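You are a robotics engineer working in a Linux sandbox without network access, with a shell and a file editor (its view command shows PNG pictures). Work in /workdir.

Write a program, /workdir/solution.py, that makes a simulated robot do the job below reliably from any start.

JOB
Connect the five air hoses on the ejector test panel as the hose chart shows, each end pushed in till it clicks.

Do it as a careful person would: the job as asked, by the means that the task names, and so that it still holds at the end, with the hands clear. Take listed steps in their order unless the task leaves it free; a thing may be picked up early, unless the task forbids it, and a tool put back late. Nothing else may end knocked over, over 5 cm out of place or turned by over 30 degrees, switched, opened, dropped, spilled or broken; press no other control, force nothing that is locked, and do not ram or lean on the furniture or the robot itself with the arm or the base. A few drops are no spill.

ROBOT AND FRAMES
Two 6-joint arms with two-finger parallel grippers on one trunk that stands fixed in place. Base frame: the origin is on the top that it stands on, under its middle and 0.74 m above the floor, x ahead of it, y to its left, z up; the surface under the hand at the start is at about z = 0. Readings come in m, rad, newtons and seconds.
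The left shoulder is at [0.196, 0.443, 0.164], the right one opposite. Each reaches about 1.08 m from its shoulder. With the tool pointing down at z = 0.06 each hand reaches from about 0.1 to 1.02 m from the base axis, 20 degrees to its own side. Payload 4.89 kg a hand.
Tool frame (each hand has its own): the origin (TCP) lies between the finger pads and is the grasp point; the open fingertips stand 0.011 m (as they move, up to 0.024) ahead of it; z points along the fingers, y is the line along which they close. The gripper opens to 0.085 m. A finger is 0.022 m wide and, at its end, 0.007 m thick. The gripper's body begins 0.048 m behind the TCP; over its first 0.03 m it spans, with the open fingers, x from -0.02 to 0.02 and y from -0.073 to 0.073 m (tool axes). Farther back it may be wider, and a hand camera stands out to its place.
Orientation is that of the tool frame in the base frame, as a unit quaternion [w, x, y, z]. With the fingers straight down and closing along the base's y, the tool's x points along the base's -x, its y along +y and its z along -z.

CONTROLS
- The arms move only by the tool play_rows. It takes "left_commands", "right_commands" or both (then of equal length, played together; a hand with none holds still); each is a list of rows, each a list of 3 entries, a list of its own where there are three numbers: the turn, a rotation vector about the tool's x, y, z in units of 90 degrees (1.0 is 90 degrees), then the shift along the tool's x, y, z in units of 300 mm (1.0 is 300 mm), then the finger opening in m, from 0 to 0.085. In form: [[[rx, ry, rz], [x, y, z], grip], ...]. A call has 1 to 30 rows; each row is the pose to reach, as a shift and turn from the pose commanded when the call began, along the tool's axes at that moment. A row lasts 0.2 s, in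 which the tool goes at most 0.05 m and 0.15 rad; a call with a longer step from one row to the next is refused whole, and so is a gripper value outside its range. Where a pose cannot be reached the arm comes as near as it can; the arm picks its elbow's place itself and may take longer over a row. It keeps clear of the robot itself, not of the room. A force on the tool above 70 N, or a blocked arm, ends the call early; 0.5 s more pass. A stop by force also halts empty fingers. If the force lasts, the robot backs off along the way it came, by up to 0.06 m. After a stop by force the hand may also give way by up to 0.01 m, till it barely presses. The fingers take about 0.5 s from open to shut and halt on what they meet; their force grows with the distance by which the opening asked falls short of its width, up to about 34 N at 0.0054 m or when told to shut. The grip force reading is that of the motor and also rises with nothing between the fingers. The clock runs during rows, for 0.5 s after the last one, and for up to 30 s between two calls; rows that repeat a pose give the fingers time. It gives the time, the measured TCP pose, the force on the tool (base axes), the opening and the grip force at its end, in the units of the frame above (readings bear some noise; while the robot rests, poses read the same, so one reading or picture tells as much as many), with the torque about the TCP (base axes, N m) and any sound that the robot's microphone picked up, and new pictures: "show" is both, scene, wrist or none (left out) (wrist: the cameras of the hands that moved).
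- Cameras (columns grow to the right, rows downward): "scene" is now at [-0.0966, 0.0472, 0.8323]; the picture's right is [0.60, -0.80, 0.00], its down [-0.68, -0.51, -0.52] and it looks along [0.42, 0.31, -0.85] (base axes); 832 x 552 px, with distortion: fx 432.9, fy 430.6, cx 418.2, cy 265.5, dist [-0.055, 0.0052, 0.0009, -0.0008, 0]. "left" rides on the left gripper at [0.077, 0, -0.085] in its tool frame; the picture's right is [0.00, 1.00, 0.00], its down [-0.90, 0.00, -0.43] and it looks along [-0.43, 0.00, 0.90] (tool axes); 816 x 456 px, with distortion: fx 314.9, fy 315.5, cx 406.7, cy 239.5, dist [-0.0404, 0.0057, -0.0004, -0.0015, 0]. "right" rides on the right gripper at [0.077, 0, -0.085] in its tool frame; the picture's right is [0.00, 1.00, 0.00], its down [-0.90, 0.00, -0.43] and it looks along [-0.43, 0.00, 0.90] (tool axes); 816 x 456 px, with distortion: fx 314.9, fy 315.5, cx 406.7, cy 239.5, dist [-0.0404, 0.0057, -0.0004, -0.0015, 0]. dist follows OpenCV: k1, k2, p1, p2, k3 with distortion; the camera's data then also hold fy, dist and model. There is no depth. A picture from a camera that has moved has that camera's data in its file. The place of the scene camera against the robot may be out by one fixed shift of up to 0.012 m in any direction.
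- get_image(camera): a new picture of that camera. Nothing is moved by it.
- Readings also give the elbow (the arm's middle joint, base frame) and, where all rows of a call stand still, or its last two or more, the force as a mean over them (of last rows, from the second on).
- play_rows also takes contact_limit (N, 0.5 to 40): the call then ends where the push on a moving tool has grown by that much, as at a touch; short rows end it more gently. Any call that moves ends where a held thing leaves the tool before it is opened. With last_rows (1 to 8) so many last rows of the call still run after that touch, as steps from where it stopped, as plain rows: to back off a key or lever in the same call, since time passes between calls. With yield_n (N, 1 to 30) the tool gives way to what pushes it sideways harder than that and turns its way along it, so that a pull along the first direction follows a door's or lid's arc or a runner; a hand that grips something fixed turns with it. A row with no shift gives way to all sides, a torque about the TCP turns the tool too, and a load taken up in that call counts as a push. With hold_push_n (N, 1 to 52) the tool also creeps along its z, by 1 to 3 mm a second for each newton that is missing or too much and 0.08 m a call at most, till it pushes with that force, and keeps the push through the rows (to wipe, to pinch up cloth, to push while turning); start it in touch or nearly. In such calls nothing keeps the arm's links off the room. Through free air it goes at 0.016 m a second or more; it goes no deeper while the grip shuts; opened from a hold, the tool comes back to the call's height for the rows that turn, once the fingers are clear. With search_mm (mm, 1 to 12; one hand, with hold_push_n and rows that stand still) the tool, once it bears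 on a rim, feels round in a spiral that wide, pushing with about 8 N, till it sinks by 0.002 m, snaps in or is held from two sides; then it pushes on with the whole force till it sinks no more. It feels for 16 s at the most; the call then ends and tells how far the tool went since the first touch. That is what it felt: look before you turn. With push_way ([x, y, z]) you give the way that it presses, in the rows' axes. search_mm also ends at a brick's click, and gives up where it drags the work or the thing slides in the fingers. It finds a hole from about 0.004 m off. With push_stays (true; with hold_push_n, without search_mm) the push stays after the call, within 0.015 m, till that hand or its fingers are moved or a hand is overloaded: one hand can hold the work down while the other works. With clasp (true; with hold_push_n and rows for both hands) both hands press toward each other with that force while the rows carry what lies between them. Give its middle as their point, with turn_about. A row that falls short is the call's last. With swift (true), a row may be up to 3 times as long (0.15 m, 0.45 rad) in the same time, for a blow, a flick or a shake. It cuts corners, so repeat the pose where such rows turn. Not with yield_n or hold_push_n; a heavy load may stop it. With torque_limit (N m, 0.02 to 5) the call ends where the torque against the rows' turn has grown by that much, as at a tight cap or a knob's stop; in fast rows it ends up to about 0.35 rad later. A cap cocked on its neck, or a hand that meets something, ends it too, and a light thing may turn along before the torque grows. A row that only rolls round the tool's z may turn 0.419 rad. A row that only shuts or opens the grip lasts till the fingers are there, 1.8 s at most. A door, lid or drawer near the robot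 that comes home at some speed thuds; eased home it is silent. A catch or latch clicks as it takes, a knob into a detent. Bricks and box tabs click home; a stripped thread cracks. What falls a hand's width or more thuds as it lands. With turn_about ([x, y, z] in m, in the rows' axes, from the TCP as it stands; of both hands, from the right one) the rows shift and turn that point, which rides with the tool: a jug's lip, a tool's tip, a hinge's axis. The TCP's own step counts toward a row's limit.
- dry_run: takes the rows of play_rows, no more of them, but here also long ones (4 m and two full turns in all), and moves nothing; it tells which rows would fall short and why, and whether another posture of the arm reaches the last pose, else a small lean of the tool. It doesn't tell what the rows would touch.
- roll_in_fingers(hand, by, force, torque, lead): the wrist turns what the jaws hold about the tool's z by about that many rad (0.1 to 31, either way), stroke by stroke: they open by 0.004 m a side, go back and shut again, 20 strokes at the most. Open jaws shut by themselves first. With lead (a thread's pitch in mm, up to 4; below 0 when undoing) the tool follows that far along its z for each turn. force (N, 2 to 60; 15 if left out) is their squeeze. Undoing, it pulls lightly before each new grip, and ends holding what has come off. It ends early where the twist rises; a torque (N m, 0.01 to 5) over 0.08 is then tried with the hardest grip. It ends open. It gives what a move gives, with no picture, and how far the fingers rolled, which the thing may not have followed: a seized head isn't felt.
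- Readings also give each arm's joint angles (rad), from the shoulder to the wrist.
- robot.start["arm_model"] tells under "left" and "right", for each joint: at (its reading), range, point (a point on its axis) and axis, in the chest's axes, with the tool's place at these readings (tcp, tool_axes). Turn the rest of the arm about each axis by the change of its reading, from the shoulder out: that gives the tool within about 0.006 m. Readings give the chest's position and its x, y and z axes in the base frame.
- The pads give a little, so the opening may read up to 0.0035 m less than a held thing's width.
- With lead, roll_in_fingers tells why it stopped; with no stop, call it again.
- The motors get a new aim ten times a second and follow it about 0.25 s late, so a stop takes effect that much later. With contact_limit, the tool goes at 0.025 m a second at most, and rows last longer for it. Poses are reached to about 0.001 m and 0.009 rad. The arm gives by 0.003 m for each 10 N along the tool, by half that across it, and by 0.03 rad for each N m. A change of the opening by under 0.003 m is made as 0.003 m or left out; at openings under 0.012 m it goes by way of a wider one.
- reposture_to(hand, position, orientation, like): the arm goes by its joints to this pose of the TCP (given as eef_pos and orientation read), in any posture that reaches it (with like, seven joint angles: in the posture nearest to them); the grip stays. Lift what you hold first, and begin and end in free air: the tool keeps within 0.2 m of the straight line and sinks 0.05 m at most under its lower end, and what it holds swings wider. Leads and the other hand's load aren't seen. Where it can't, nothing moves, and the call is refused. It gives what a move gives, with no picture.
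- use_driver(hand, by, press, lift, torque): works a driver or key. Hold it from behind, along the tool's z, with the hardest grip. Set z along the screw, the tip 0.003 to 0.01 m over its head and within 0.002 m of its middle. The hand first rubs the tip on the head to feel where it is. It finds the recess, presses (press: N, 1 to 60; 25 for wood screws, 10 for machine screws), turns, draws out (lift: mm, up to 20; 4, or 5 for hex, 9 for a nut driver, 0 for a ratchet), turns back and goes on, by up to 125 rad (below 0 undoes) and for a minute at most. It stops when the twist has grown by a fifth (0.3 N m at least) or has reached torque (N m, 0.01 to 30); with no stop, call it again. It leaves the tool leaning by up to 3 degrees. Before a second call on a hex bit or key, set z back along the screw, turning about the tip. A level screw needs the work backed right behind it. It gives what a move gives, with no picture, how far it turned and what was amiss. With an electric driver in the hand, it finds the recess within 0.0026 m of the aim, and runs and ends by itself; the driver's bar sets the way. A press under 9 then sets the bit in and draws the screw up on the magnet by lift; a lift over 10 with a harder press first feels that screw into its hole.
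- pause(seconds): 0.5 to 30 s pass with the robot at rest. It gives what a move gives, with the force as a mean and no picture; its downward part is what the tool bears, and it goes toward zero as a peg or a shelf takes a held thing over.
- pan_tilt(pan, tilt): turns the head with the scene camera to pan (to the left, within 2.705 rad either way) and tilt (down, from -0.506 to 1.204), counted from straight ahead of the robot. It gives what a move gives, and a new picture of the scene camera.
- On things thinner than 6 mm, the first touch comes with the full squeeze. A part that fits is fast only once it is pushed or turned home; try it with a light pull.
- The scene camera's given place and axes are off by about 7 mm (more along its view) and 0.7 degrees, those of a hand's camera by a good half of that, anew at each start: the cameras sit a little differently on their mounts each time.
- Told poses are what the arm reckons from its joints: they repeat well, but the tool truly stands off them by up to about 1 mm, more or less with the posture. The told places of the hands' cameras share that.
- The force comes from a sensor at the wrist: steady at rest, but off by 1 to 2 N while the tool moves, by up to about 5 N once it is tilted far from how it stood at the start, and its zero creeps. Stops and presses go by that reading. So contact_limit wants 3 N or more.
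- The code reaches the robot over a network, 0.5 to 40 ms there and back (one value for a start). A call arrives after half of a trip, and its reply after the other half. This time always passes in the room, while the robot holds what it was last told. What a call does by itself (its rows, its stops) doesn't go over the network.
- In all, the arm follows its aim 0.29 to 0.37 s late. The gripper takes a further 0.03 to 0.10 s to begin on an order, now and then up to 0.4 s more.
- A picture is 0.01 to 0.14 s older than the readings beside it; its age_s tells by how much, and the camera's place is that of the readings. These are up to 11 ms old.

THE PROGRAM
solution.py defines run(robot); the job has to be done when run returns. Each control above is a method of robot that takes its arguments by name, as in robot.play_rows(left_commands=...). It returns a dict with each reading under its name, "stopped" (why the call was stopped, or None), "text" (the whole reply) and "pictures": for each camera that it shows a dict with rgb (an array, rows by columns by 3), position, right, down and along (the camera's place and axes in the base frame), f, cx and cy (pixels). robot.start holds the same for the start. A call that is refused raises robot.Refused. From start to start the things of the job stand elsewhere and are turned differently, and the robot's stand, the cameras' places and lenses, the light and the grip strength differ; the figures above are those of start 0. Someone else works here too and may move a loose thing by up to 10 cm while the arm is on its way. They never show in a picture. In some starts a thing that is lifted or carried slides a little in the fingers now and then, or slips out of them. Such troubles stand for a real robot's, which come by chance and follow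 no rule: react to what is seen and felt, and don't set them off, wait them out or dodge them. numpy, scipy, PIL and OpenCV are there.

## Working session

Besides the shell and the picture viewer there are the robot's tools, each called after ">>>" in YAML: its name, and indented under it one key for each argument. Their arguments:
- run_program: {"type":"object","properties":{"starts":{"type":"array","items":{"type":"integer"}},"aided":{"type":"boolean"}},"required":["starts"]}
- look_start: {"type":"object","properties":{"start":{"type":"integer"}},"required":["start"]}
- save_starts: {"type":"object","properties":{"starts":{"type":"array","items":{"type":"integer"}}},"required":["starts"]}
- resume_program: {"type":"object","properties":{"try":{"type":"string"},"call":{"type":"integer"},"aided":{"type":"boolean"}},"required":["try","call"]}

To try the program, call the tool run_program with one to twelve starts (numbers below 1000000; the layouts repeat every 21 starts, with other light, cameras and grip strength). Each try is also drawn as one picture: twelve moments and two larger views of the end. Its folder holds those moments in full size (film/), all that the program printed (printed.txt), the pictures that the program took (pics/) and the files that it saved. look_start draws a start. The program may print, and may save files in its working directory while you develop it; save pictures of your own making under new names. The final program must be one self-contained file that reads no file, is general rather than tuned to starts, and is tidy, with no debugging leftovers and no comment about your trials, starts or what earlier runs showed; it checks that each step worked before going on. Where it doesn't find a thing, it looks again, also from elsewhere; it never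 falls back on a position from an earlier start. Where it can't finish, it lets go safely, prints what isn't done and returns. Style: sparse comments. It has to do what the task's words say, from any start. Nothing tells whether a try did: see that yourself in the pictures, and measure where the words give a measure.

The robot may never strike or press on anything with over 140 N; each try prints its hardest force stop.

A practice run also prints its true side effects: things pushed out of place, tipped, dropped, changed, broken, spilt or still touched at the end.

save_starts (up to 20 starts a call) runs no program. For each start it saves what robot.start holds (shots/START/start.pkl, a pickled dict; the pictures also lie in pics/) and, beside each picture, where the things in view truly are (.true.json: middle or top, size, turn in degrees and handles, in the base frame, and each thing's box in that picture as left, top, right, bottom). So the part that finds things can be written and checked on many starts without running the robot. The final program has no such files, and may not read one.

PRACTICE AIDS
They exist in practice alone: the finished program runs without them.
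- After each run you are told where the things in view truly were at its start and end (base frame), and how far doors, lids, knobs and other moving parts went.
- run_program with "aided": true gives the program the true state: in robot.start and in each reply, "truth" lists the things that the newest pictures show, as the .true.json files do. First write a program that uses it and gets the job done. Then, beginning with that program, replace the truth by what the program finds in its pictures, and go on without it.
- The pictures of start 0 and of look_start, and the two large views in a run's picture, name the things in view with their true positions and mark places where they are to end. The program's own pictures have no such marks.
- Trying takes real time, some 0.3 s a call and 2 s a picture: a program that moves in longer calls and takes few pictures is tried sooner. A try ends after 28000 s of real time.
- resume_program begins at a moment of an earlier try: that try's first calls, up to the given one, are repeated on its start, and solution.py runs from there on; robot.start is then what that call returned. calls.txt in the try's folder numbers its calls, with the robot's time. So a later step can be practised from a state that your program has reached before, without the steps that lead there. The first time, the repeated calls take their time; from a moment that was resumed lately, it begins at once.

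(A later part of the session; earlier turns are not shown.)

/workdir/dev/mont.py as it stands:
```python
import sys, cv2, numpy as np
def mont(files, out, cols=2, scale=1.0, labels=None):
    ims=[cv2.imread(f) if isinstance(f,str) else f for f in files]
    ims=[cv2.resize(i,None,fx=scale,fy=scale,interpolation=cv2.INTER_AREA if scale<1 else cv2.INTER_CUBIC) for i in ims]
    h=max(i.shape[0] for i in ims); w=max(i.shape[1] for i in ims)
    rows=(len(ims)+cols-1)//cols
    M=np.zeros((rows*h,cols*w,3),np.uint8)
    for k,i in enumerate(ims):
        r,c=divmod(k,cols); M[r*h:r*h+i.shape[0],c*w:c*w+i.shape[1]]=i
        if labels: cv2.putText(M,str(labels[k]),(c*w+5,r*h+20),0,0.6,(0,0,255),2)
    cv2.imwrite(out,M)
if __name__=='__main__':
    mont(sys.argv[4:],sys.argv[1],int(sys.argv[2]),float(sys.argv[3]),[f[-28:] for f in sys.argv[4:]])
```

View /workdir/dev/m2.png

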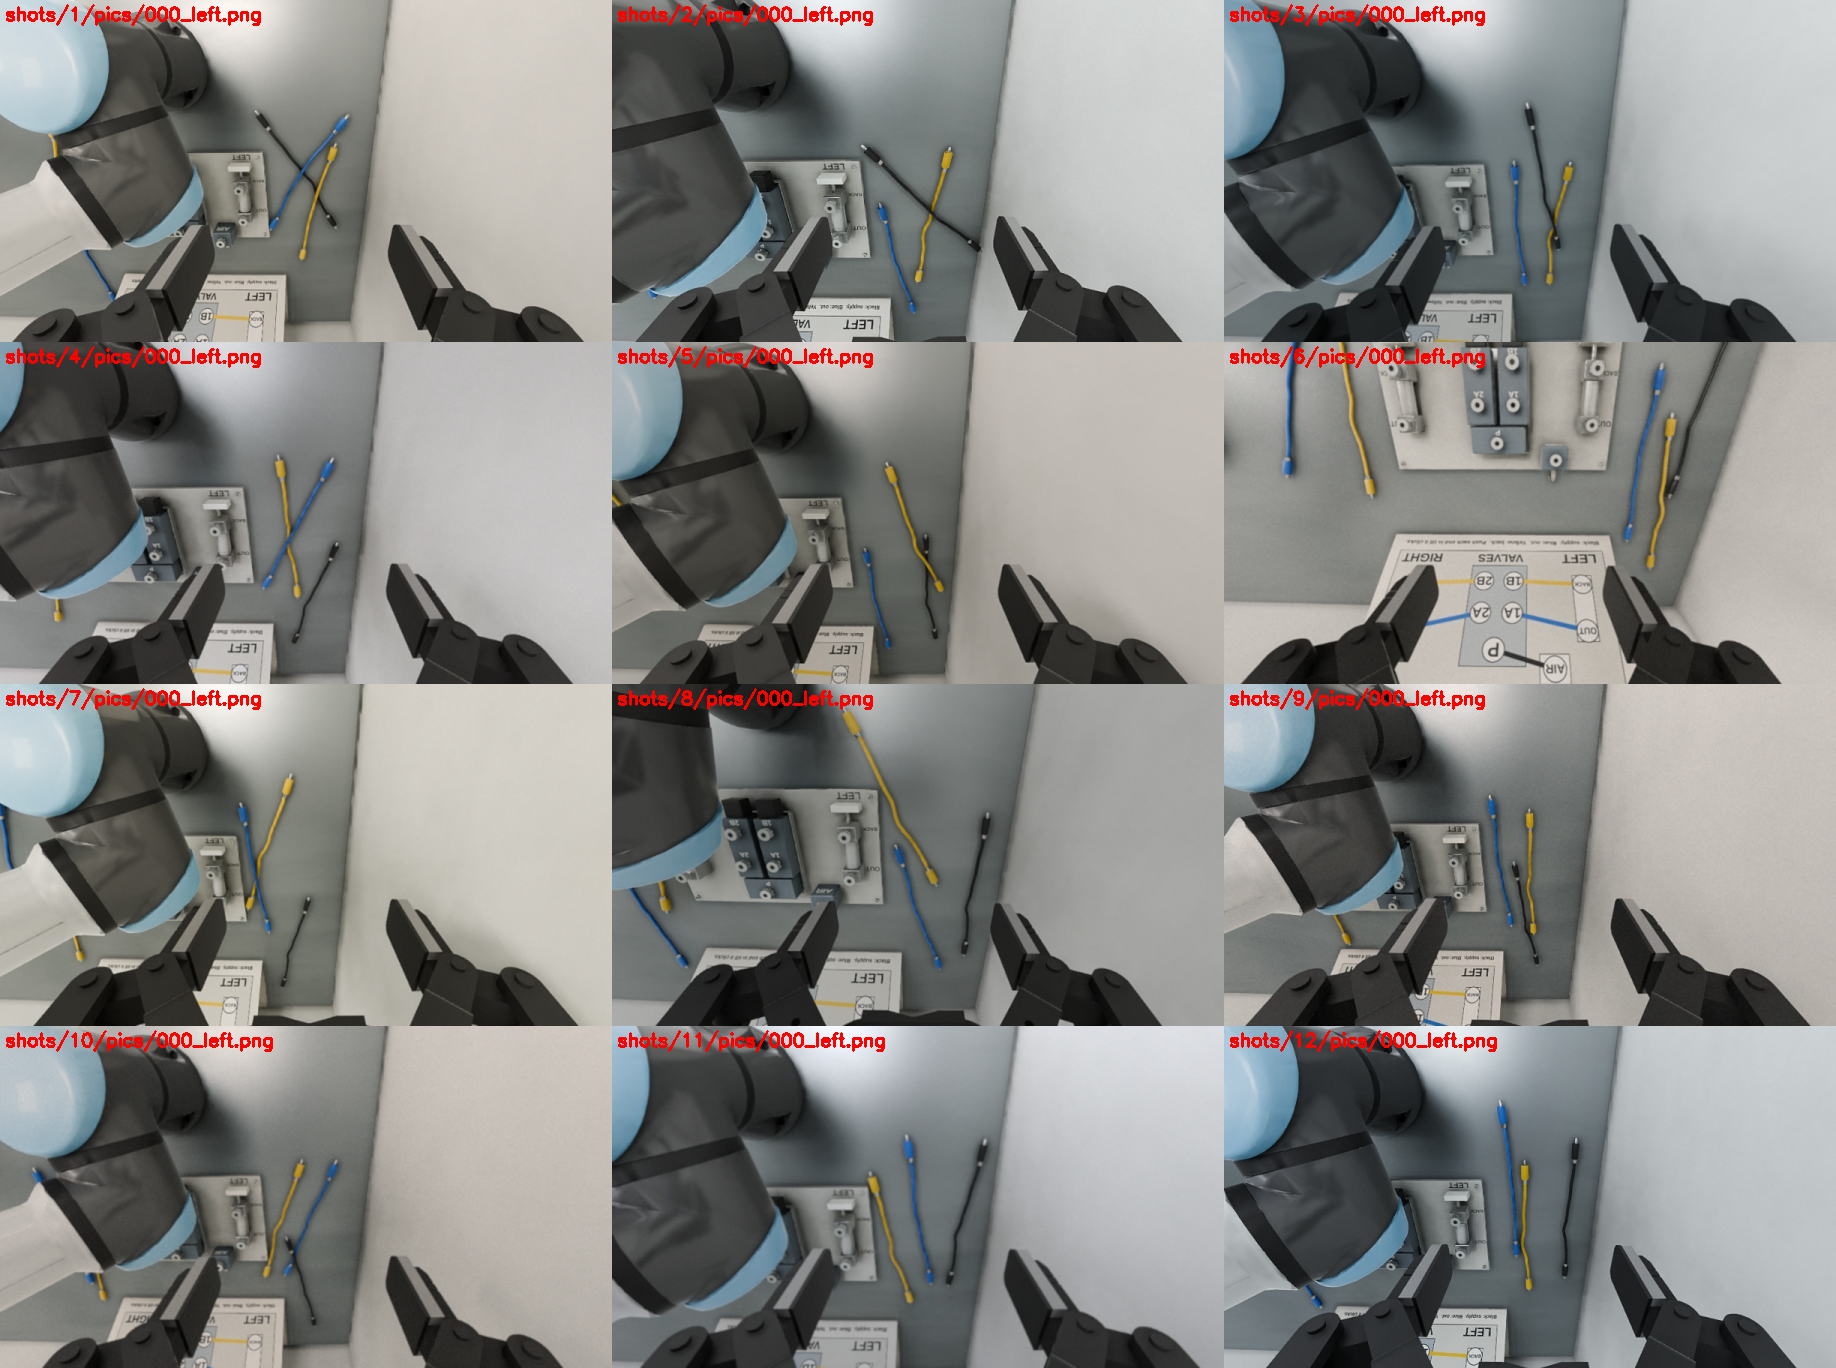

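View /workdir/dev/m3.png

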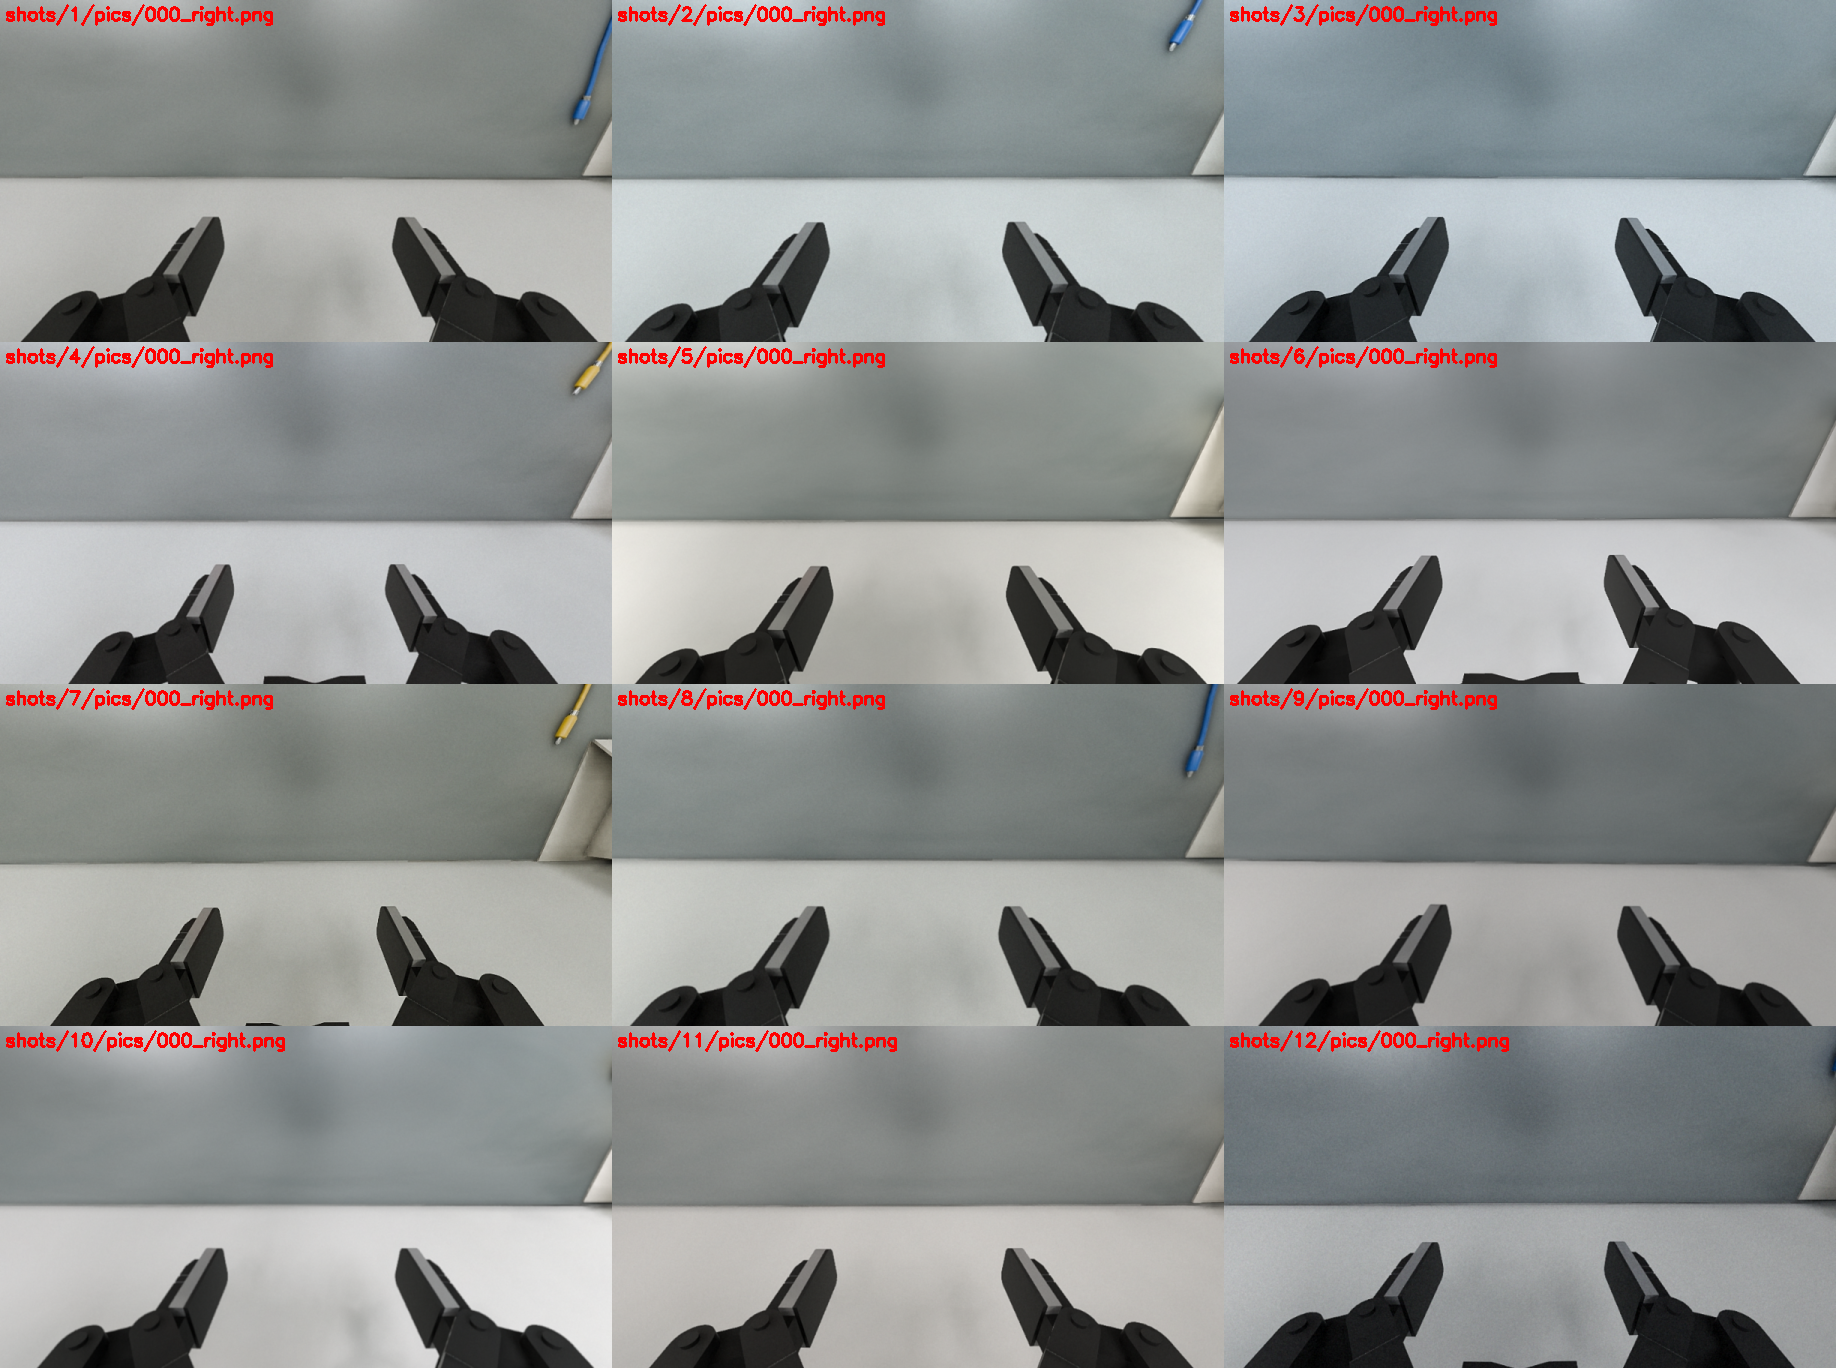

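```bash
cd /workdir; cat > dev/base.py <<'E'
import numpy as np, cv2, pickle, time
from scipy.spatial.transform import Rotation as Rot

def quat_R(q):
    return Rot.from_quat([q[1], q[2], q[3], q[0]]).as_matrix()
def R_quat(R):
    q = Rot.from_matrix(R).as_quat(); return [float(q[3]), float(q[0]), float(q[1]), float(q[2])]
def rv(v): return Rot.from_rotvec(v).as_matrix()
DOWN = np.diag([-1., 1, -1])
def Rz(a): return rv([0, 0, a])
def Ry(a): return rv([0, a, 0])

class Bot:
    def __init__(s, robot):
        s.r = robot; s.last = robot.start
        s.cmd = {h: s.pose(h) for h in ('left', 'right')}
        s.grip = {h: min(0.085, s.last[h + '_grip_width']) for h in ('left', 'right')}
        s.n = 0
    def pose(s, h):
        return np.array(s.last[h + '_eef_pos']), quat_R(s.last[h + '_orientation'])
    def move(s, h, p, R=None, grip=None, v=0.04, w=0.12, hold=0, **kw):
        p0, R0 = s.cmd[h]
        p = np.array(p, float); R = R0 if R is None else R
        if grip is not None: s.grip[h] = grip
        d = Rot.from_matrix(R0.T @ R).as_rotvec()
        n = max(1, int(np.ceil(max(np.linalg.norm(p - p0) / v, np.linalg.norm(d) / w))))
        path = [(p0 + (p - p0) * k / n, R0 @ rv(d * k / n)) for k in range(1, n + 1)] + [(p, R)] * hold
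        while path:
            part, path = path[:30], path[30:]
            pc, Rc = s.cmd[h]
            rows = [[list(Rot.from_matrix(Rc.T @ b).as_rotvec() / (np.pi / 2)), list(Rc.T @ (a - pc) / 0.3), s.grip[h]] for a, b in part]
            s.last = s.r.play_rows(**{h + '_commands': rows}, **kw)
            s.cmd[h] = part[-1]
            if s.last['stopped']:
                print('STOP', s.last['stopped']); s.cmd[h] = s.pose(h); break
        e = s.pose(h)
        print(h, 'at', e[0], 'err', np.round(e[0] - p, 4), round(np.linalg.norm(Rot.from_matrix(e[1].T @ R).as_rotvec()), 4), s.last[h + '_joint angles'], s.last[h + '_contact_force'], s.last[h+'_grip_width'], s.last['time_s'])
        return s.last
    def snap(s, cam, name=None):
        r = s.r.get_image(camera=cam)
        s.n += 1
        pickle.dump(r, open(f'snap_{name or s.n}.pkl', 'wb'))
        return r
E
cat dev/base.py > solution.py; cat >> solution.py <<'E'
def run(robot):
    b = Bot(robot)
    print(robot.start.keys())
    print(robot.start.get('truth'))
    b.move('right', [0.5, -0.2, 0.3])
    b.move('left', [0.35, 0.6, 0.3])
    r = b.snap('left'); print(r.keys()); print(r['text'])
    b.move('left', [0.35, 0.44, 0.25], Rz(0)@Ry(0.44)@DOWN)
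    b.snap('left')
    b.move('left', [0.38, 0.44, 0.15], Rz(0)@Ry(0.44)@DOWN)
    b.snap('left')
    b.move('left', [0.38, 0.52, 0.12], Rz(0)@Ry(0.44)@DOWN)
    b.snap('left')
    b.move('left', [0.38, 0.36, 0.12], Rz(0)@Ry(0.44)@DOWN)
    b.snap('left')
    b.move('left', [0.42, 0.44, 0.25], Rz(0)@Ry(-0.3)@DOWN)
    b.snap('left')
    b.move('left', [0.42, 0.44, 0.15], Rz(0)@DOWN)
    b.snap('left')
    b.move('left', [0.4, 0.66, 0.15], Rz(0)@DOWN)
    b.move('left', [0.4, 0.66, 0.06], Rz(0)@DOWN)
    b.snap('left')
    b.move('left', [0.4, 0.66, 0.25], Rz(0)@DOWN)
    b.move('right', [0.35, 0.15, 0.2], Rz(np.pi/2)@Ry(-0.3)@DOWN)
    b.snap('right')
    b.move('right', [0.35, 0.22, 0.1], Rz(np.pi/2)@Ry(-0.7)@DOWN)
    b.snap('right')
    b.snap('scene')
E
```

```text
(no output)
```

>>> run_program:
  starts: [0]
  aided: true

```text
start 0: the program ran to its end; ended at 23 s after 24 calls; force stops 0; side effects: none; picture: runs/003_start0/film.png
truly, at the start (base frame, m): black hose middle [0.442, 0.795, 0.004]; black hose end middle [0.309, 0.78, 0.007], turned -82.0 degrees; black hose end middle [0.575, 0.816, 0.007], turned -82.0 degrees; blue hose middle [0.296, 0.665, 0.004]; blue hose end middle [0.163, 0.687, 0.006], turned -98.0 degrees; blue hose end middle [0.429, 0.649, 0.006], turned -98.0 degrees; yellow hose middle [0.45, 0.725, 0.004]; yellow hose end middle [0.316, 0.721, 0.007], turned -87.0 degrees; yellow hose end middle [0.584, 0.735, 0.007], turned -87.0 degrees; blue hose middle [0.377, 0.142, 0.004]; blue hose end middle [0.243, 0.138, 0.006], turned -87.0 degrees; blue hose end middle [0.511, 0.152, 0.006], turned -87.0 degrees; yellow hose middle [0.31, 0.217, 0.004]; yellow hose end middle [0.179, 0.244, 0.007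], turned -100.0 degrees; yellow hose end middle [0.443, 0.195, 0.007], turned -100.0 degrees; yellow cloth middle [0.344, -0.137, 0.021], its own corners [[0.382, -0.096, 0.055], [0.292, -0.062, 0.03], [0.294, -0.196, 0.005], [0.382, -0.23, 0.014]], 29% lying open
truly, at the end (base frame, m): black hose middle [0.442, 0.795, 0.004]; black hose end middle [0.309, 0.78, 0.007], turned -82.0 degrees; black hose end middle [0.575, 0.816, 0.007], turned -82.0 degrees; blue hose middle [0.296, 0.665, 0.004]; blue hose end middle [0.163, 0.687, 0.006], turned -98.0 degrees; blue hose end middle [0.429, 0.649, 0.006], turned -98.0 degrees; yellow hose middle [0.45, 0.725, 0.004]; yellow hose end middle [0.316, 0.721, 0.007], turned -87.0 degrees; yellow hose end middle [0.584, 0.735, 0.007], turned -87.0 degrees; blue hose middle [0.377, 0.142, 0.004]; blue hose end middle [0.243, 0.138, 0.006], turned -87.0 degrees; yellow hose middle [0.31, 0.217, 0.004]; yellow hose end middle [0.179, 0.244, 0.007], turned -100.0 degrees; yellow hose end middle [0.443, 0.195, 0.007], turned -100.0 degrees; hose chart middle [0.642, 0.452, 0.133], turned -90.0 degrees; yellow cloth middle [0.344, -0.137, 0.021], its own corners [[0.382, -0.096, 0.055], [0.292, -0.062, 0.03], [0.294, -0.196, 0.005], [0.382, -0.23, 0.014]], 29% lying open
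.036], 'yaw': -100.0, 'tilt': 90, 'foot_top_z': [0.0, 0.013]}, {'name': 'yellow hose end', 'centre': [0.443, 0.195, 0.007], 'size': [0.013, 0.013, 0.036], 'yaw': -100.0, 'tilt': 90, 'foot_top_z': [0.0, 0.013]}, {'name': 'yellow cloth', 'centre': [0.344, -0.137, 0.021], 'corners': [[0.396, -0.063, 0.014], [0.292, -0.062, 0.03], [0.294, -0.196, 0.005], [0.382, -0.23, 0.014]], 'top_z': 0.055, 'own_corners': [[0.382, -0.096, 0.055], [0.292, -0.062, 0.03], [0.294, -0.196, 0.005], [0.382, -0.23, 0.014]], 'lies_open': 0.29}]
right at [ 0.4999 -0.2006  0.3003] err [-0.0001 -0.0006  0.0003] 0.0045 [0.185, -0.038, 0.0, 1.728, 1.689, 1.567, 0.185] [0.2, 0.3, 0.1] 0.0852 2.1
left at [0.3501 0.5991 0.2993] err [ 0.0001 -0.0009 -0.0007] 0.0063 [-0.953, -0.431, 0.0, 2.023, 1.59, 1.574, -0.955] [-0.1, 0.0, 0.0] 0.0852 3.9
dict_keys(['stopped', 'text', 'taken', 'truth', 'pictures'])
taken
left at [0.3497 0.4397 0.2502] err [-0.0003 -0.0003  0.0002] 0.0084 [-0.393, -0.26, 0.0, 2.0, 1.335, 1.742, -0.36] [0.6, 0.3, 2.3] 0.0852 5.5
left at [0.3794 0.4401 0.1492] err [-0.0006  0.0001 -0.0008] 0.0065 [-0.37, -0.089, 0.0, 2.133, 1.625, 1.726, -0.337] [1.0, -0.2, 2.6] 0.0852 6.8
left at [0.38   0.5198 0.1194] err [ 0.     -0.0002 -0.0006] 0.0043 [-0.546, -0.017, 0.0, 2.162, 1.759, 1.792, -0.504] [0.7, -0.3, 2.3] 0.0852 8.0
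left at [0.3798 0.3601 0.1198] err [-0.0002  0.0001 -0.0002] 0.0047 [-0.176, -0.04, 0.0, 2.169, 1.695, 1.649, -0.161] [1.1, -0.1, 2.5] 0.0852 9.6
left at [0.4199 0.4398 0.2505] err [-0.0001 -0.0002  0.0005] 0.0046 [-0.548, -0.562, 0.0, 2.306, 2.004, 1.419, -0.531] [-0.1, -0.3, -2.4] 0.0852 11.7
left at [0.4197 0.4394 0.1497] err [-0.0003 -0.0006 -0.0003] 0.0028 [-0.435, -0.269, 0.0, 2.323, 2.054, 1.573, -0.436] [0.2, 0.2, 0.8] 0.0852 12.9
left at [0.3999 0.6599 0.1498] err [-0.0001 -0.0001 -0.0002] 0.0028 [-0.942, -0.11, 0.0, 2.201, 2.093, 1.569, -0.946] [0.2, -0.5, 0.3] 0.0852 14.9
left at [0.3998 0.6598 0.0603] err [-0.0002 -0.0002  0.0003] 0.0028 [-0.942, 0.059, 0.0, 2.328, 2.389, 1.571, -0.946] [-0.1, 0.1, 0.6] 0.0852 16.1
left at [0.3998 0.6591 0.2498] err [-0.0002 -0.0009 -0.0002] 0.006 [-0.942, -0.213, 0.0, 2.009, 1.801, 1.571, -0.944] [0.3, 0.2, -0.2] 0.0852 17.7
right at [0.3495 0.1502 0.1995] err [-0.0005  0.0002 -0.0005] 0.004 [0.812, 0.258, 0.0, 1.749, 2.225, 1.367, -0.74] [-0.4, -0.1, -0.3] 0.0852 21.1
right at [0.3491 0.2195 0.101 ] err [-0.0009 -0.0005  0.001 ] 0.0053 [0.792, 0.513, 0.0, 1.925, 2.974, 1.101, -0.653] [-0.6, -0.3, -0.3] 0.0852 22.6
```

```bash
cd /workdir; ls runs/003_start0 runs/003_start0/pics; cat runs/003_start0/calls.txt | head -30; python3 dev/mont.py dev/m1.png 2 1 runs/003_start0/pics/*left.png
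```

```text
runs/003_start0:
calls.txt
film
film.png
pics
printed.txt
snap_1.pkl
snap_10.pkl
snap_11.pkl
snap_2.pkl
snap_3.pkl
snap_4.pkl
snap_5.pkl
snap_6.pkl
snap_7.pkl
snap_8.pkl
snap_9.pkl
solution.py

runs/003_start0/pics:
000_left.json
000_left.png
000_right.json
000_right.png
000_scene.json
000_scene.png
003_left.json
003_left.png
006_left.json
006_left.png
008_left.json
008_left.png
010_left.json
010_left.png
012_left.json
012_left.png
015_left.json
015_left.png
017_left.json
017_left.png
020_left.json
020_left.png
024_right.json
024_right.png
026_right.json
026_right.png
027_scene.json
027_scene.png
1 2.1 s play_rows
2 3.9 s play_rows
3 3.9 s get_image
4 5.5 s play_rows
5 5.5 s get_image
6 6.8 s play_rows
7 6.8 s get_image
8 8.0 s play_rows
9 8.0 s get_image
10 9.6 s play_rows
11 9.6 s get_image
12 11.7 s play_rows
13 11.7 s get_image
14 12.9 s play_rows
15 12.9 s get_image
16 14.9 s play_rows
17 16.1 s play_rows
18 16.1 s get_image
19 17.7 s play_rows
20 21.1 s play_rows
21 21.2 s get_image
22 22.6 s play_rows
23 22.6 s get_image
24 22.6 s get_image
```

View /workdir/runs/003_start0/film.png

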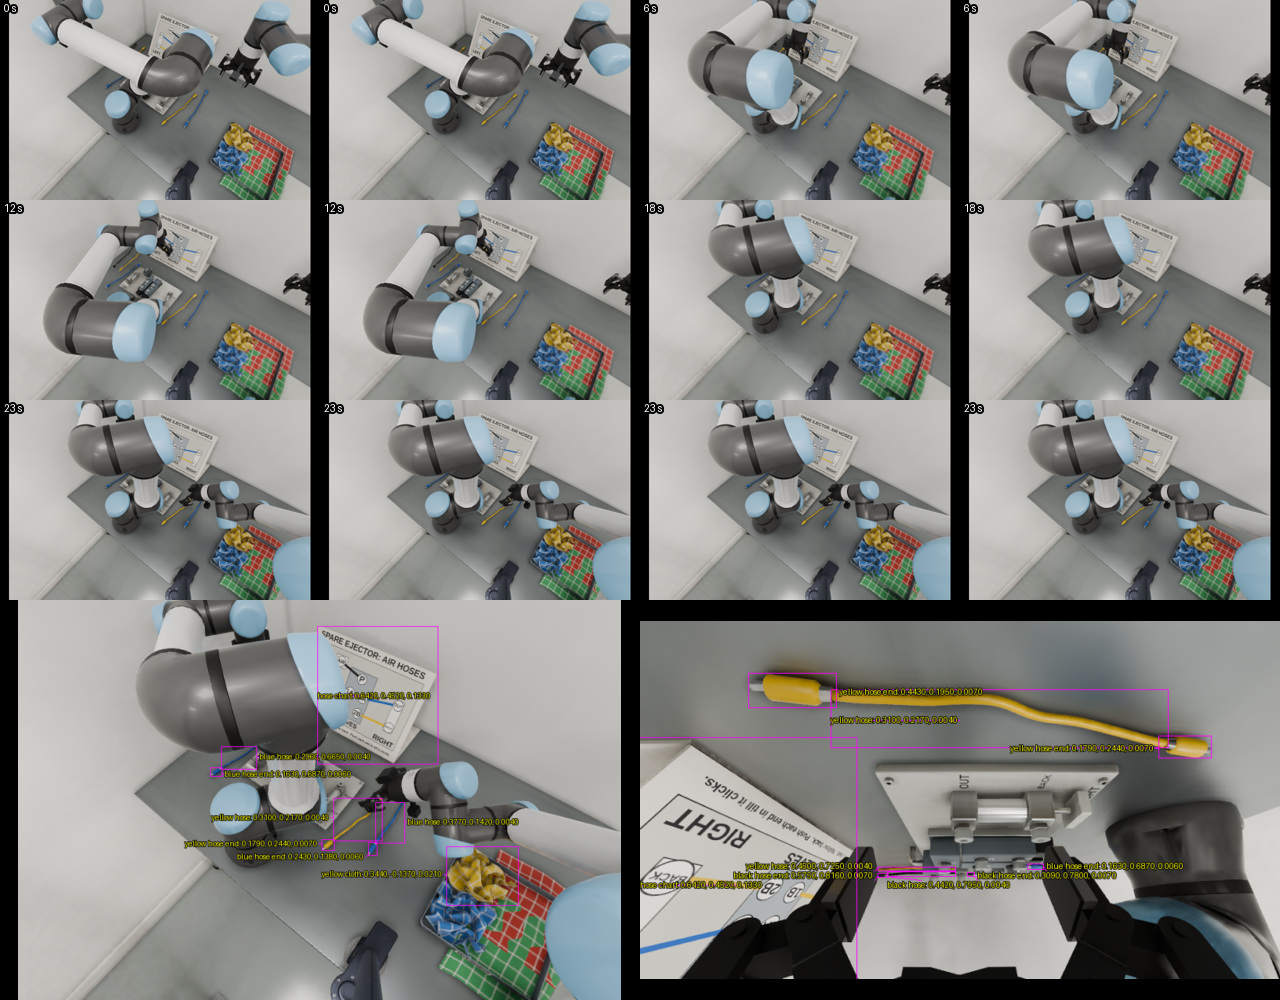

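View /workdir/dev/m1.png

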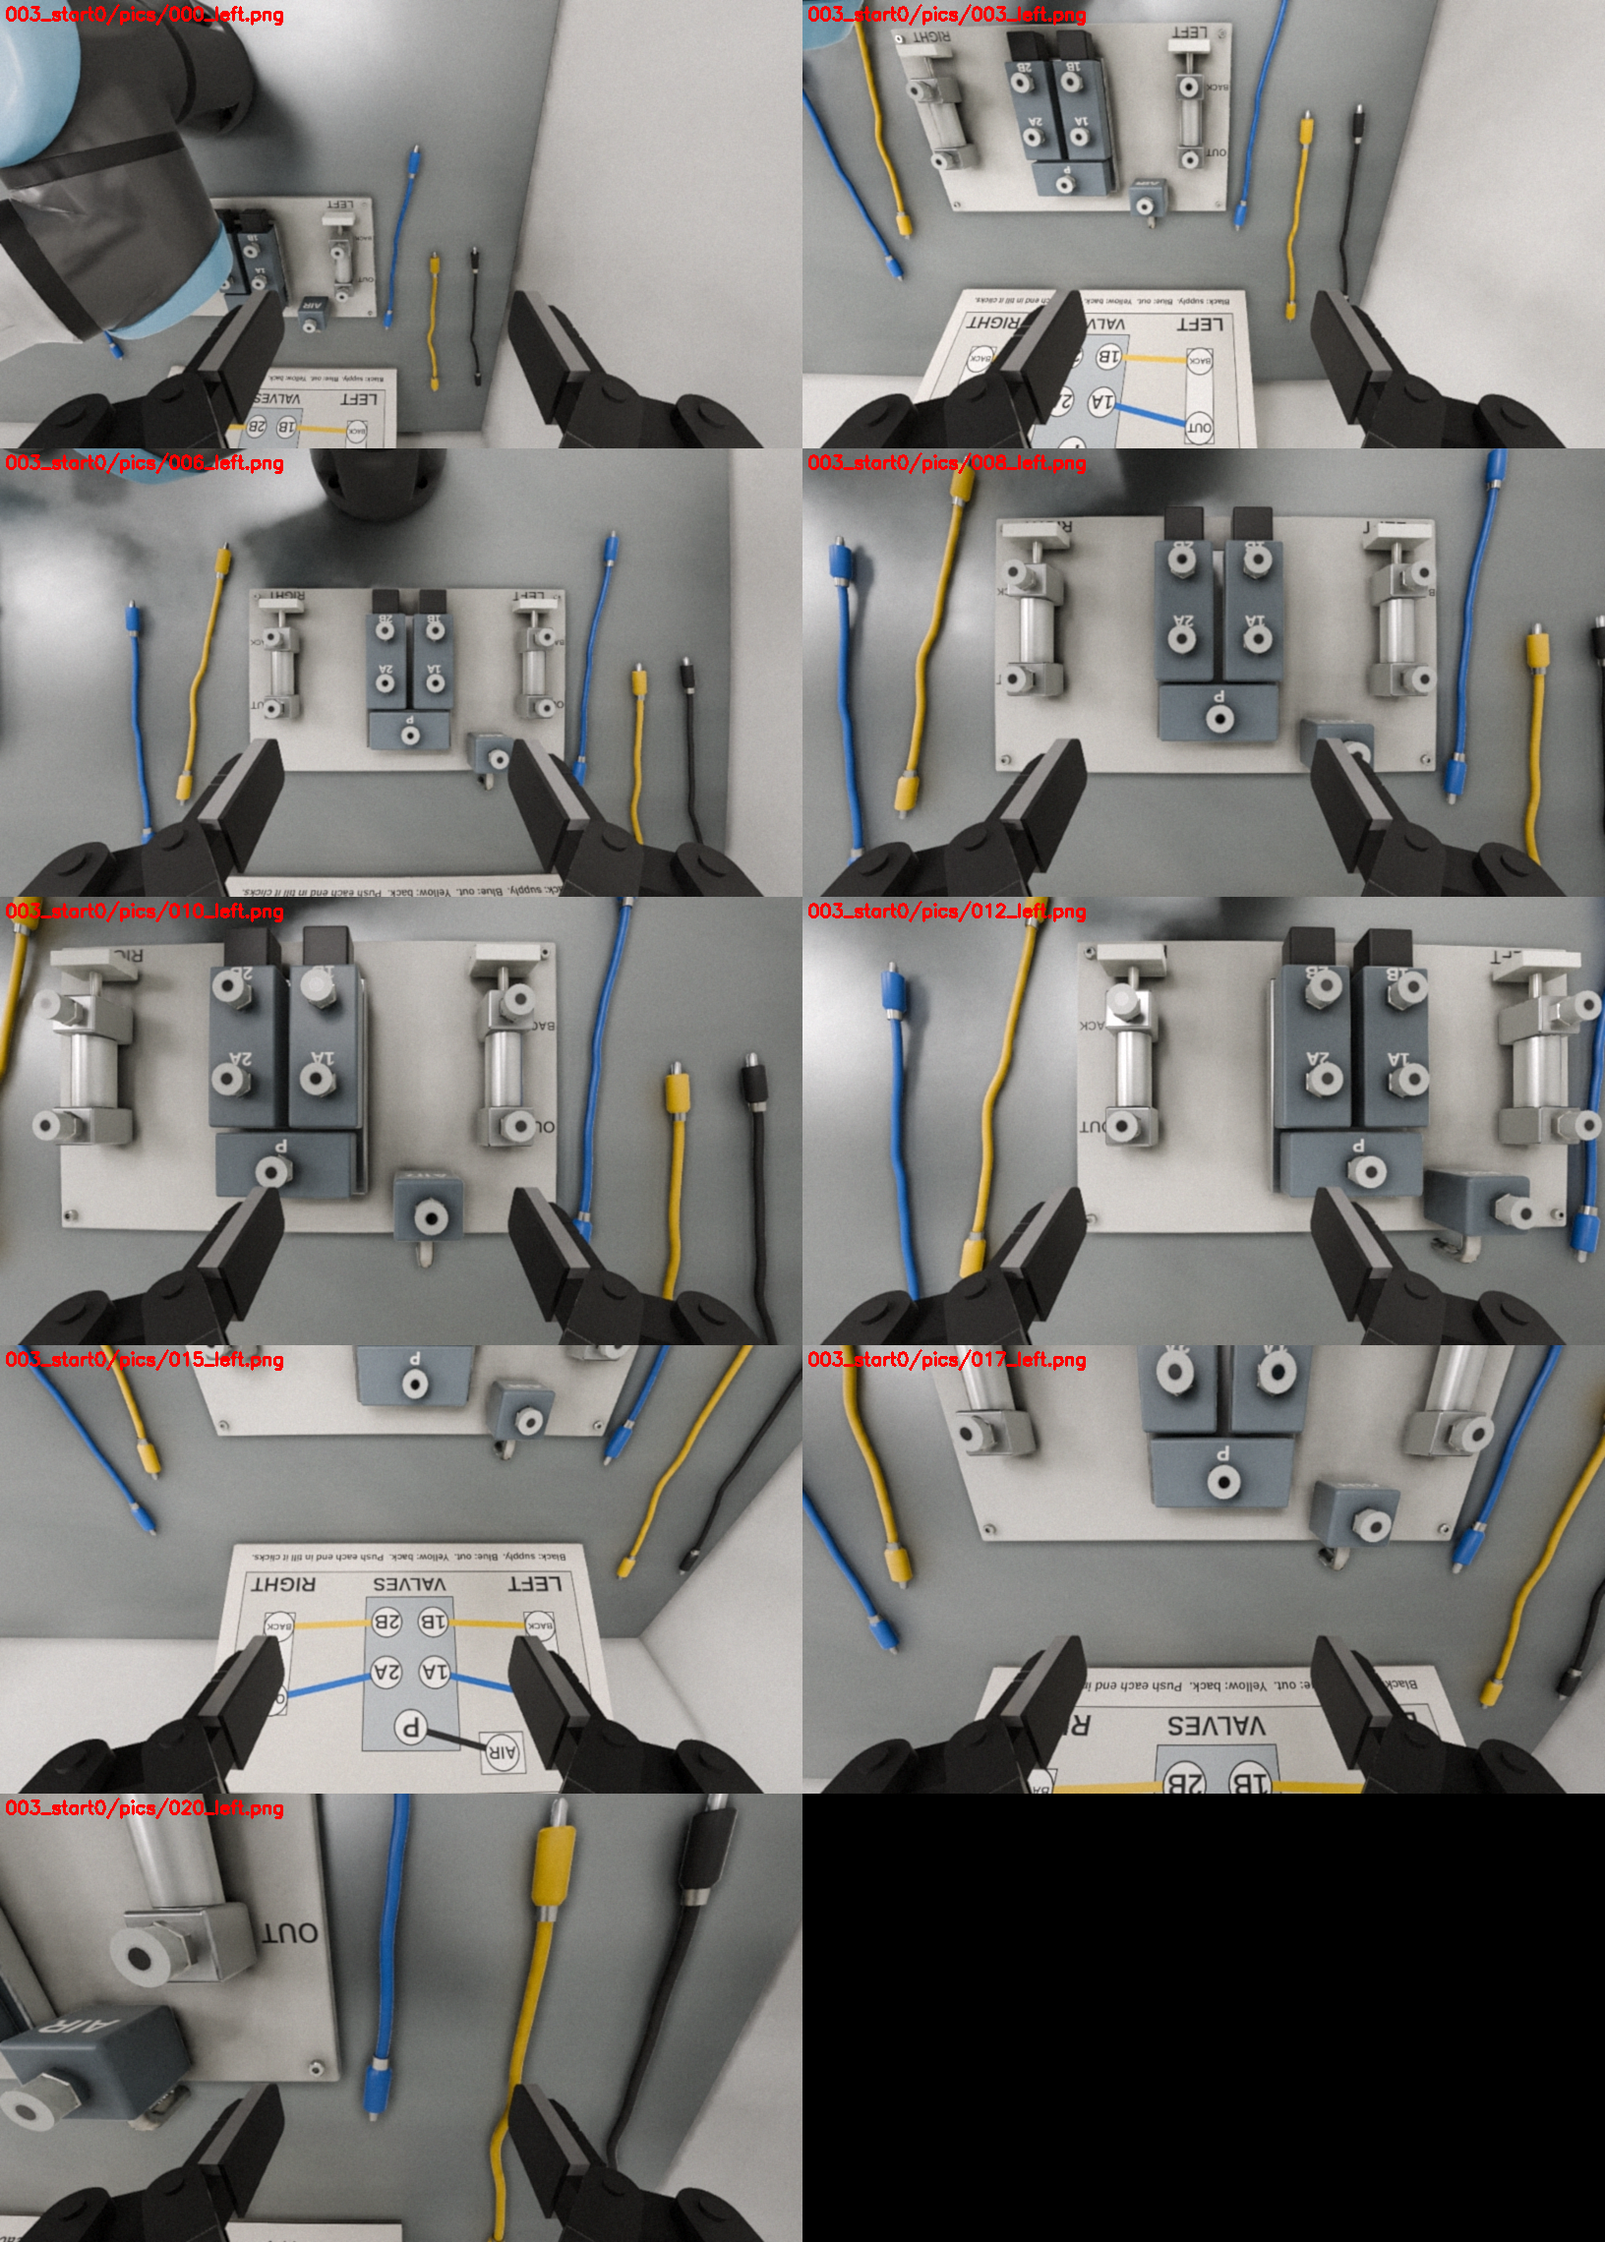

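```bash
cd /workdir; python3 dev/mont.py dev/m1.png 1 1.6 runs/003_start0/pics/02[46]_right.png; python3 - <<'E'
import pickle
r=pickle.load(open('/workdir/runs/003_start0/snap_11.pkl','rb'))
for t in r['truth']:
    if 'hose end' not in t['name']: print(t)
import json,glob
for i in range(21):
    seen={}
    for c in ('left','right','scene'):
        for t in json.load(open(f'/workdir/shots/{i}/pics/000_{c}.true.json'))['things']:
            seen[(t['name'],tuple(t['centre']))]=t
    print(i,[ (t['name'].replace(' hose end','')[:3],t['centre'][:2],t['yaw']) for t in seen.values() if 'end' in t['name']], [(t['name'],t['centre'],t.get('yaw')) for t in seen.values() if 'hose' not in t['name'][3:] and 'cloth' not in t['name']])
E
```

```text
{'name': 'black hose', 'centre': [0.442, 0.795, 0.004], 'corners': [[0.553, 0.813, 0.006], [0.331, 0.783, 0.006], [0.331, 0.783, 0.006], [0.553, 0.813, 0.006]], 'top_z': 0.006}
{'name': 'blue hose', 'centre': [0.296, 0.665, 0.004], 'corners': [[0.185, 0.684, 0.006], [0.185, 0.684, 0.006], [0.407, 0.652, 0.006], [0.407, 0.652, 0.006]], 'top_z': 0.006}
{'name': 'yellow hose', 'centre': [0.45, 0.725, 0.004], 'corners': [[0.562, 0.734, 0.006], [0.338, 0.722, 0.006], [0.338, 0.722, 0.006], [0.562, 0.734, 0.006]], 'top_z': 0.006}
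{'name': 'blue hose', 'centre': [0.377, 0.142, 0.004], 'corners': [[0.489, 0.151, 0.006], [0.265, 0.139, 0.006], [0.265, 0.139, 0.006], [0.489, 0.151, 0.006]], 'top_z': 0.006}
{'name': 'yellow hose', 'centre': [0.31, 0.217, 0.004], 'corners': [[0.201, 0.24, 0.006], [0.201, 0.24, 0.006], [0.421, 0.199, 0.006], [0.421, 0.199, 0.006]], 'top_z': 0.006}
{'name': 'hose chart', 'centre': [0.642, 0.452, 0.133], 'size': [0.42, 0.193, 0.265], 'yaw': -90.0, 'tilt': 0, 'foot_top_z': [0.0, 0.265]}
{'name': 'yellow cloth', 'centre': [0.344, -0.137, 0.021], 'corners': [[0.396, -0.063, 0.014], [0.292, -0.062, 0.03], [0.294, -0.196, 0.005], [0.382, -0.23, 0.014]], 'top_z': 0.055, 'own_corners': [[0.382, -0.096, 0.055], [0.292, -0.062, 0.03], [0.294, -0.196, 0.005], [0.382, -0.23, 0.014]], 'lies_open': 0.29}
0 [('bla', [0.309, 0.78], -82.0), ('bla', [0.575, 0.816], -82.0), ('blu', [0.163, 0.687], -98.0), ('blu', [0.429, 0.649], -98.0), ('yel', [0.316, 0.721], -87.0), ('yel', [0.584, 0.735], -87.0), ('blu', [0.243, 0.138], -87.0), ('blu', [0.511, 0.152], -87.0), ('yel', [0.179, 0.244], -100.0), ('yel', [0.443, 0.195], -100.0)] []
1 [('bla', [0.151, 0.582], 123.0), ('bla', [0.379, 0.723], 120.0), ('blu', [0.158, 0.731], -126.0), ('blu', [0.386, 0.59], -117.0), ('yel', [0.214, 0.716], -110.0), ('yel', [0.475, 0.655], -101.0), ('blu', [0.365, 0.121], -89.0), ('blu', [0.633, 0.129], -88.0), ('yel', [0.165, 0.18], -109.0), ('yel', [0.417, 0.089], -109.0)] []
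2 [('bla', [0.203, 0.598], -41.0), ('bla', [0.395, 0.786], -51.0), ('blu', [0.311, 0.61], -79.0), ('blu', [0.575, 0.662], -79.0), ('yel', [0.21, 0.721], -100.0), ('yel', [0.474, 0.675], -99.0), ('blu', [0.277, 0.136], -105.0), ('blu', [0.536, 0.067], -105.0), ('yel', [0.142, 0.199], -89.0), ('yel', [0.41, 0.202], -89.0)] []
3 [('bla', [0.13, 0.66], -79.0), ('bla', [0.393, 0.714], -81.0), ('blu', [0.227, 0.633], -88.0), ('blu', [0.495, 0.643], -88.0), ('yel', [0.229, 0.728], -100.0), ('yel', [0.495, 0.7], -92.0), ('blu', [0.155, 0.18], -104.0), ('blu', [0.418, 0.129], -98.0), ('yel', [0.204, 0.151], 90.0), ('yel', [0.472, 0.166], 93.0)] []
4 [('bla', [0.339, 0.744], -108.0), ('bla', [0.595, 0.662], -108.0), ('blu', [0.18, 0.725], 61.0), ('blu', [0.421, 0.606], 66.0), ('yel', [0.178, 0.645], -83.0), ('yel', [0.445, 0.67], -86.0), ('blu', [0.18, 0.182], -114.0), ('blu', [0.426, 0.075], -114.0), ('yel', [0.281, 0.205], -113.0), ('yel', [0.528, 0.101], -113.0)] []
5 [('bla', [0.306, 0.684], -86.0), ('bla', [0.573, 0.712], -82.0), ('blu', [0.337, 0.565], -84.0), ('blu', [0.604, 0.594], -84.0), ('yel', [0.169, 0.62], -71.0), ('yel', [0.419, 0.716], -65.0), ('blu', [0.128, 0.201], -112.0), ('blu', [0.378, 0.104], -108.0), ('yel', [0.16, 0.082], -74.0), ('yel', [0.417, 0.158], -74.0)] []
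6 [('bla', [0.452, 0.708], -97.0), ('blu', [0.277, 0.645], -90.0), ('blu', [0.546, 0.643], -90.0), ('yel', [0.344, 0.678], 95.0), ('yel', [0.612, 0.703], 96.0), ('blu', [0.175, 0.134], -115.0), ('blu', [0.418, 0.018], -115.0), ('yel', [0.186, 0.179], -94.0), ('yel', [0.454, 0.161], -94.0)] [('hose chart', [0.645, 0.396, 0.133], -90.0)]
7 [('bla', [0.371, 0.667], -103.0), ('bla', [0.632, 0.605], -103.0), ('blu', [0.17, 0.547], 97.0), ('blu', [0.437, 0.577], 96.0), ('yel', [0.12, 0.631], -109.0), ('yel', [0.372, 0.54], -110.0), ('blu', [0.157, 0.085], -108.0), ('blu', [0.409, -0.008], -112.0), ('yel', [0.279, 0.132], -98.0), ('yel', [0.543, 0.083], -102.0)] []
8 [('bla', [0.264, 0.751], -91.0), ('bla', [0.532, 0.744], -91.0), ('blu', [0.318, 0.611], -72.0), ('blu', [0.574, 0.691], -72.0), ('yel', [0.124, 0.549], -63.0), ('yel', [0.364, 0.67], -63.0), ('blu', [0.322, 0.092], -83.0), ('blu', [0.588, 0.123], -83.0), ('yel', [0.174, 0.22], -104.0), ('yel', [0.434, 0.154], -104.0)] []
9 [('bla', [0.312, 0.648], -80.0), ('bla', [0.576, 0.696], -80.0), ('blu', [0.179, 0.607], -84.0), ('blu', [0.446, 0.634], -84.0), ('yel', [0.203, 0.678], -88.0), ('yel', [0.472, 0.687], -88.0), ('blu', [0.168, 0.2], -115.0), ('blu', [0.41, 0.084], -116.0), ('yel', [0.242, 0.212], -89.0), ('yel', [0.51, 0.222], -86.0)] []
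10 [('bla', [0.372, 0.63], -70.0), ('bla', [0.634, 0.69], -81.0), ('blu', [0.201, 0.721], -109.0), ('blu', [0.451, 0.624], -114.0), ('yel', [0.2, 0.657], -108.0), ('yel', [0.456, 0.574], -108.0), ('blu', [0.211, 0.131], -90.0), ('blu', [0.48, 0.131], -90.0), ('yel', [0.273, 0.195], -101.0), ('yel', [0.536, 0.142], -101.0)] []
11 [('bla', [0.153, 0.766], -98.0), ('bla', [0.419, 0.729], -98.0), ('blu', [0.147, 0.649], -81.0), ('blu', [0.413, 0.689], -81.0), ('yel', [0.206, 0.589], -78.0), ('yel', [0.469, 0.647], -78.0), ('blu', [0.185, 0.104], -97.0), ('blu', [0.452, 0.071], -97.0), ('yel', [0.163, 0.206], -98.0), ('yel', [0.429, 0.167], -98.0)] []
12 [('bla', [0.157, 0.744], -90.0), ('bla', [0.426, 0.745], -90.0), ('blu', [0.1, 0.621], -81.0), ('blu', [0.368, 0.639], -89.0), ('yel', [0.196, 0.657], -89.0), ('yel', [0.464, 0.666], -87.0), ('blu', [0.268, 0.105], -81.0), ('blu', [0.533, 0.149], -81.0), ('yel', [0.175, 0.21], -102.0), ('yel', [0.438, 0.155], -102.0)] []
13 [('bla', [0.147, 0.696], -88.0), ('bla', [0.416, 0.705], -88.0), ('blu', [0.232, 0.637], -100.0), ('blu', [0.496, 0.59], -100.0), ('yel', [0.298, 0.643], -70.0), ('yel', [0.551, 0.734], -70.0), ('blu', [0.31, 0.13], -87.0), ('blu', [0.576, 0.164], -78.0), ('yel', [0.253, 0.158], -94.0), ('yel', [0.519, 0.125], -100.0)] []
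14 [('bla', [0.247, 0.815], -100.0), ('bla', [0.511, 0.768], -100.0), ('blu', [0.159, 0.67], -85.0), ('blu', [0.427, 0.693], -85.0), ('yel', [0.157, 0.745], -89.0), ('yel', [0.425, 0.748], -89.0), ('blu', [0.164, 0.144], -92.0), ('blu', [0.432, 0.134], -92.0), ('yel', [0.226, 0.207], -80.0), ('yel', [0.49, 0.253], -80.0)] []
15 [('bla', [0.352, 0.805], -79.0), ('blu', [0.36, 0.691], -94.0), ('yel', [0.198, 0.839], -116.0), ('yel', [0.426, 0.696], -125.0), ('blu', [0.079, 0.208], -109.0), ('blu', [0.334, 0.122], -109.0), ('yel', [0.134, 0.205], -89.0), ('yel', [0.403, 0.208], -89.0)] [('hose chart', [0.592, 0.452, 0.133], -90.0), ('laundry tray', [0.226, -0.205, 0.015], -90.0)]
16 [('bla', [0.334, 0.688], -88.0), ('bla', [0.601, 0.712], -81.0), ('blu', [0.142, 0.684], -104.0), ('blu', [0.4, 0.609], -109.0), ('yel', [0.265, 0.691], -84.0), ('yel', [0.529, 0.736], -77.0), ('blu', [0.196, 0.065], -73.0), ('blu', [0.453, 0.144], -73.0), ('yel', [0.248, 0.155], -75.0), ('yel', [0.507, 0.225], -75.0)] []
17 [('bla', [0.25, 0.697], -95.0), ('bla', [0.518, 0.676], -94.0), ('blu', [0.184, 0.56], -92.0), ('blu', [0.453, 0.55], -92.0), ('yel', [0.189, 0.683], -100.0), ('yel', [0.453, 0.637], -100.0), ('blu', [0.222, 0.02], -81.0), ('blu', [0.487, 0.064], -81.0), ('yel', [0.219, 0.12], -78.0), ('yel', [0.482, 0.176], -78.0)] []
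18 [('bla', [0.319, 0.721], -93.0), ('bla', [0.587, 0.705], -93.0), ('blu', [0.163, 0.681], -105.0), ('blu', [0.422, 0.607], -106.0), ('yel', [0.175, 0.574], -71.0), ('yel', [0.42, 0.682], -62.0), ('blu', [0.158, 0.143], -79.0), ('blu', [0.42, 0.203], -77.0), ('yel', [0.26, 0.184], -103.0), ('yel', [0.522, 0.124], -102.0)] []
19 [('bla', [0.188, 0.553], 109.0), ('bla', [0.438, 0.65], 112.0), ('blu', [0.174, 0.612], -107.0), ('blu', [0.431, 0.534], -106.0), ('yel', [0.22, 0.663], -90.0), ('yel', [0.489, 0.661], -92.0), ('blu', [0.197, 0.184], -128.0), ('blu', [0.421, 0.039], -118.0), ('yel', [0.152, 0.062], -73.0), ('yel', [0.407, 0.145], -71.0)] []
20 [('bla', [0.267, 0.799], -96.0), ('bla', [0.534, 0.771], -96.0), ('blu', [0.131, 0.692], -104.0), ('blu', [0.39, 0.621], -107.0), ('yel', [0.23, 0.744], -100.0), ('yel', [0.491, 0.68], -107.0), ('blu', [0.229, 0.162], -99.0), ('blu', [0.494, 0.12], -99.0), ('yel', [0.173, 0.213], -81.0), ('yel', [0.438, 0.254], -81.0)] []
```

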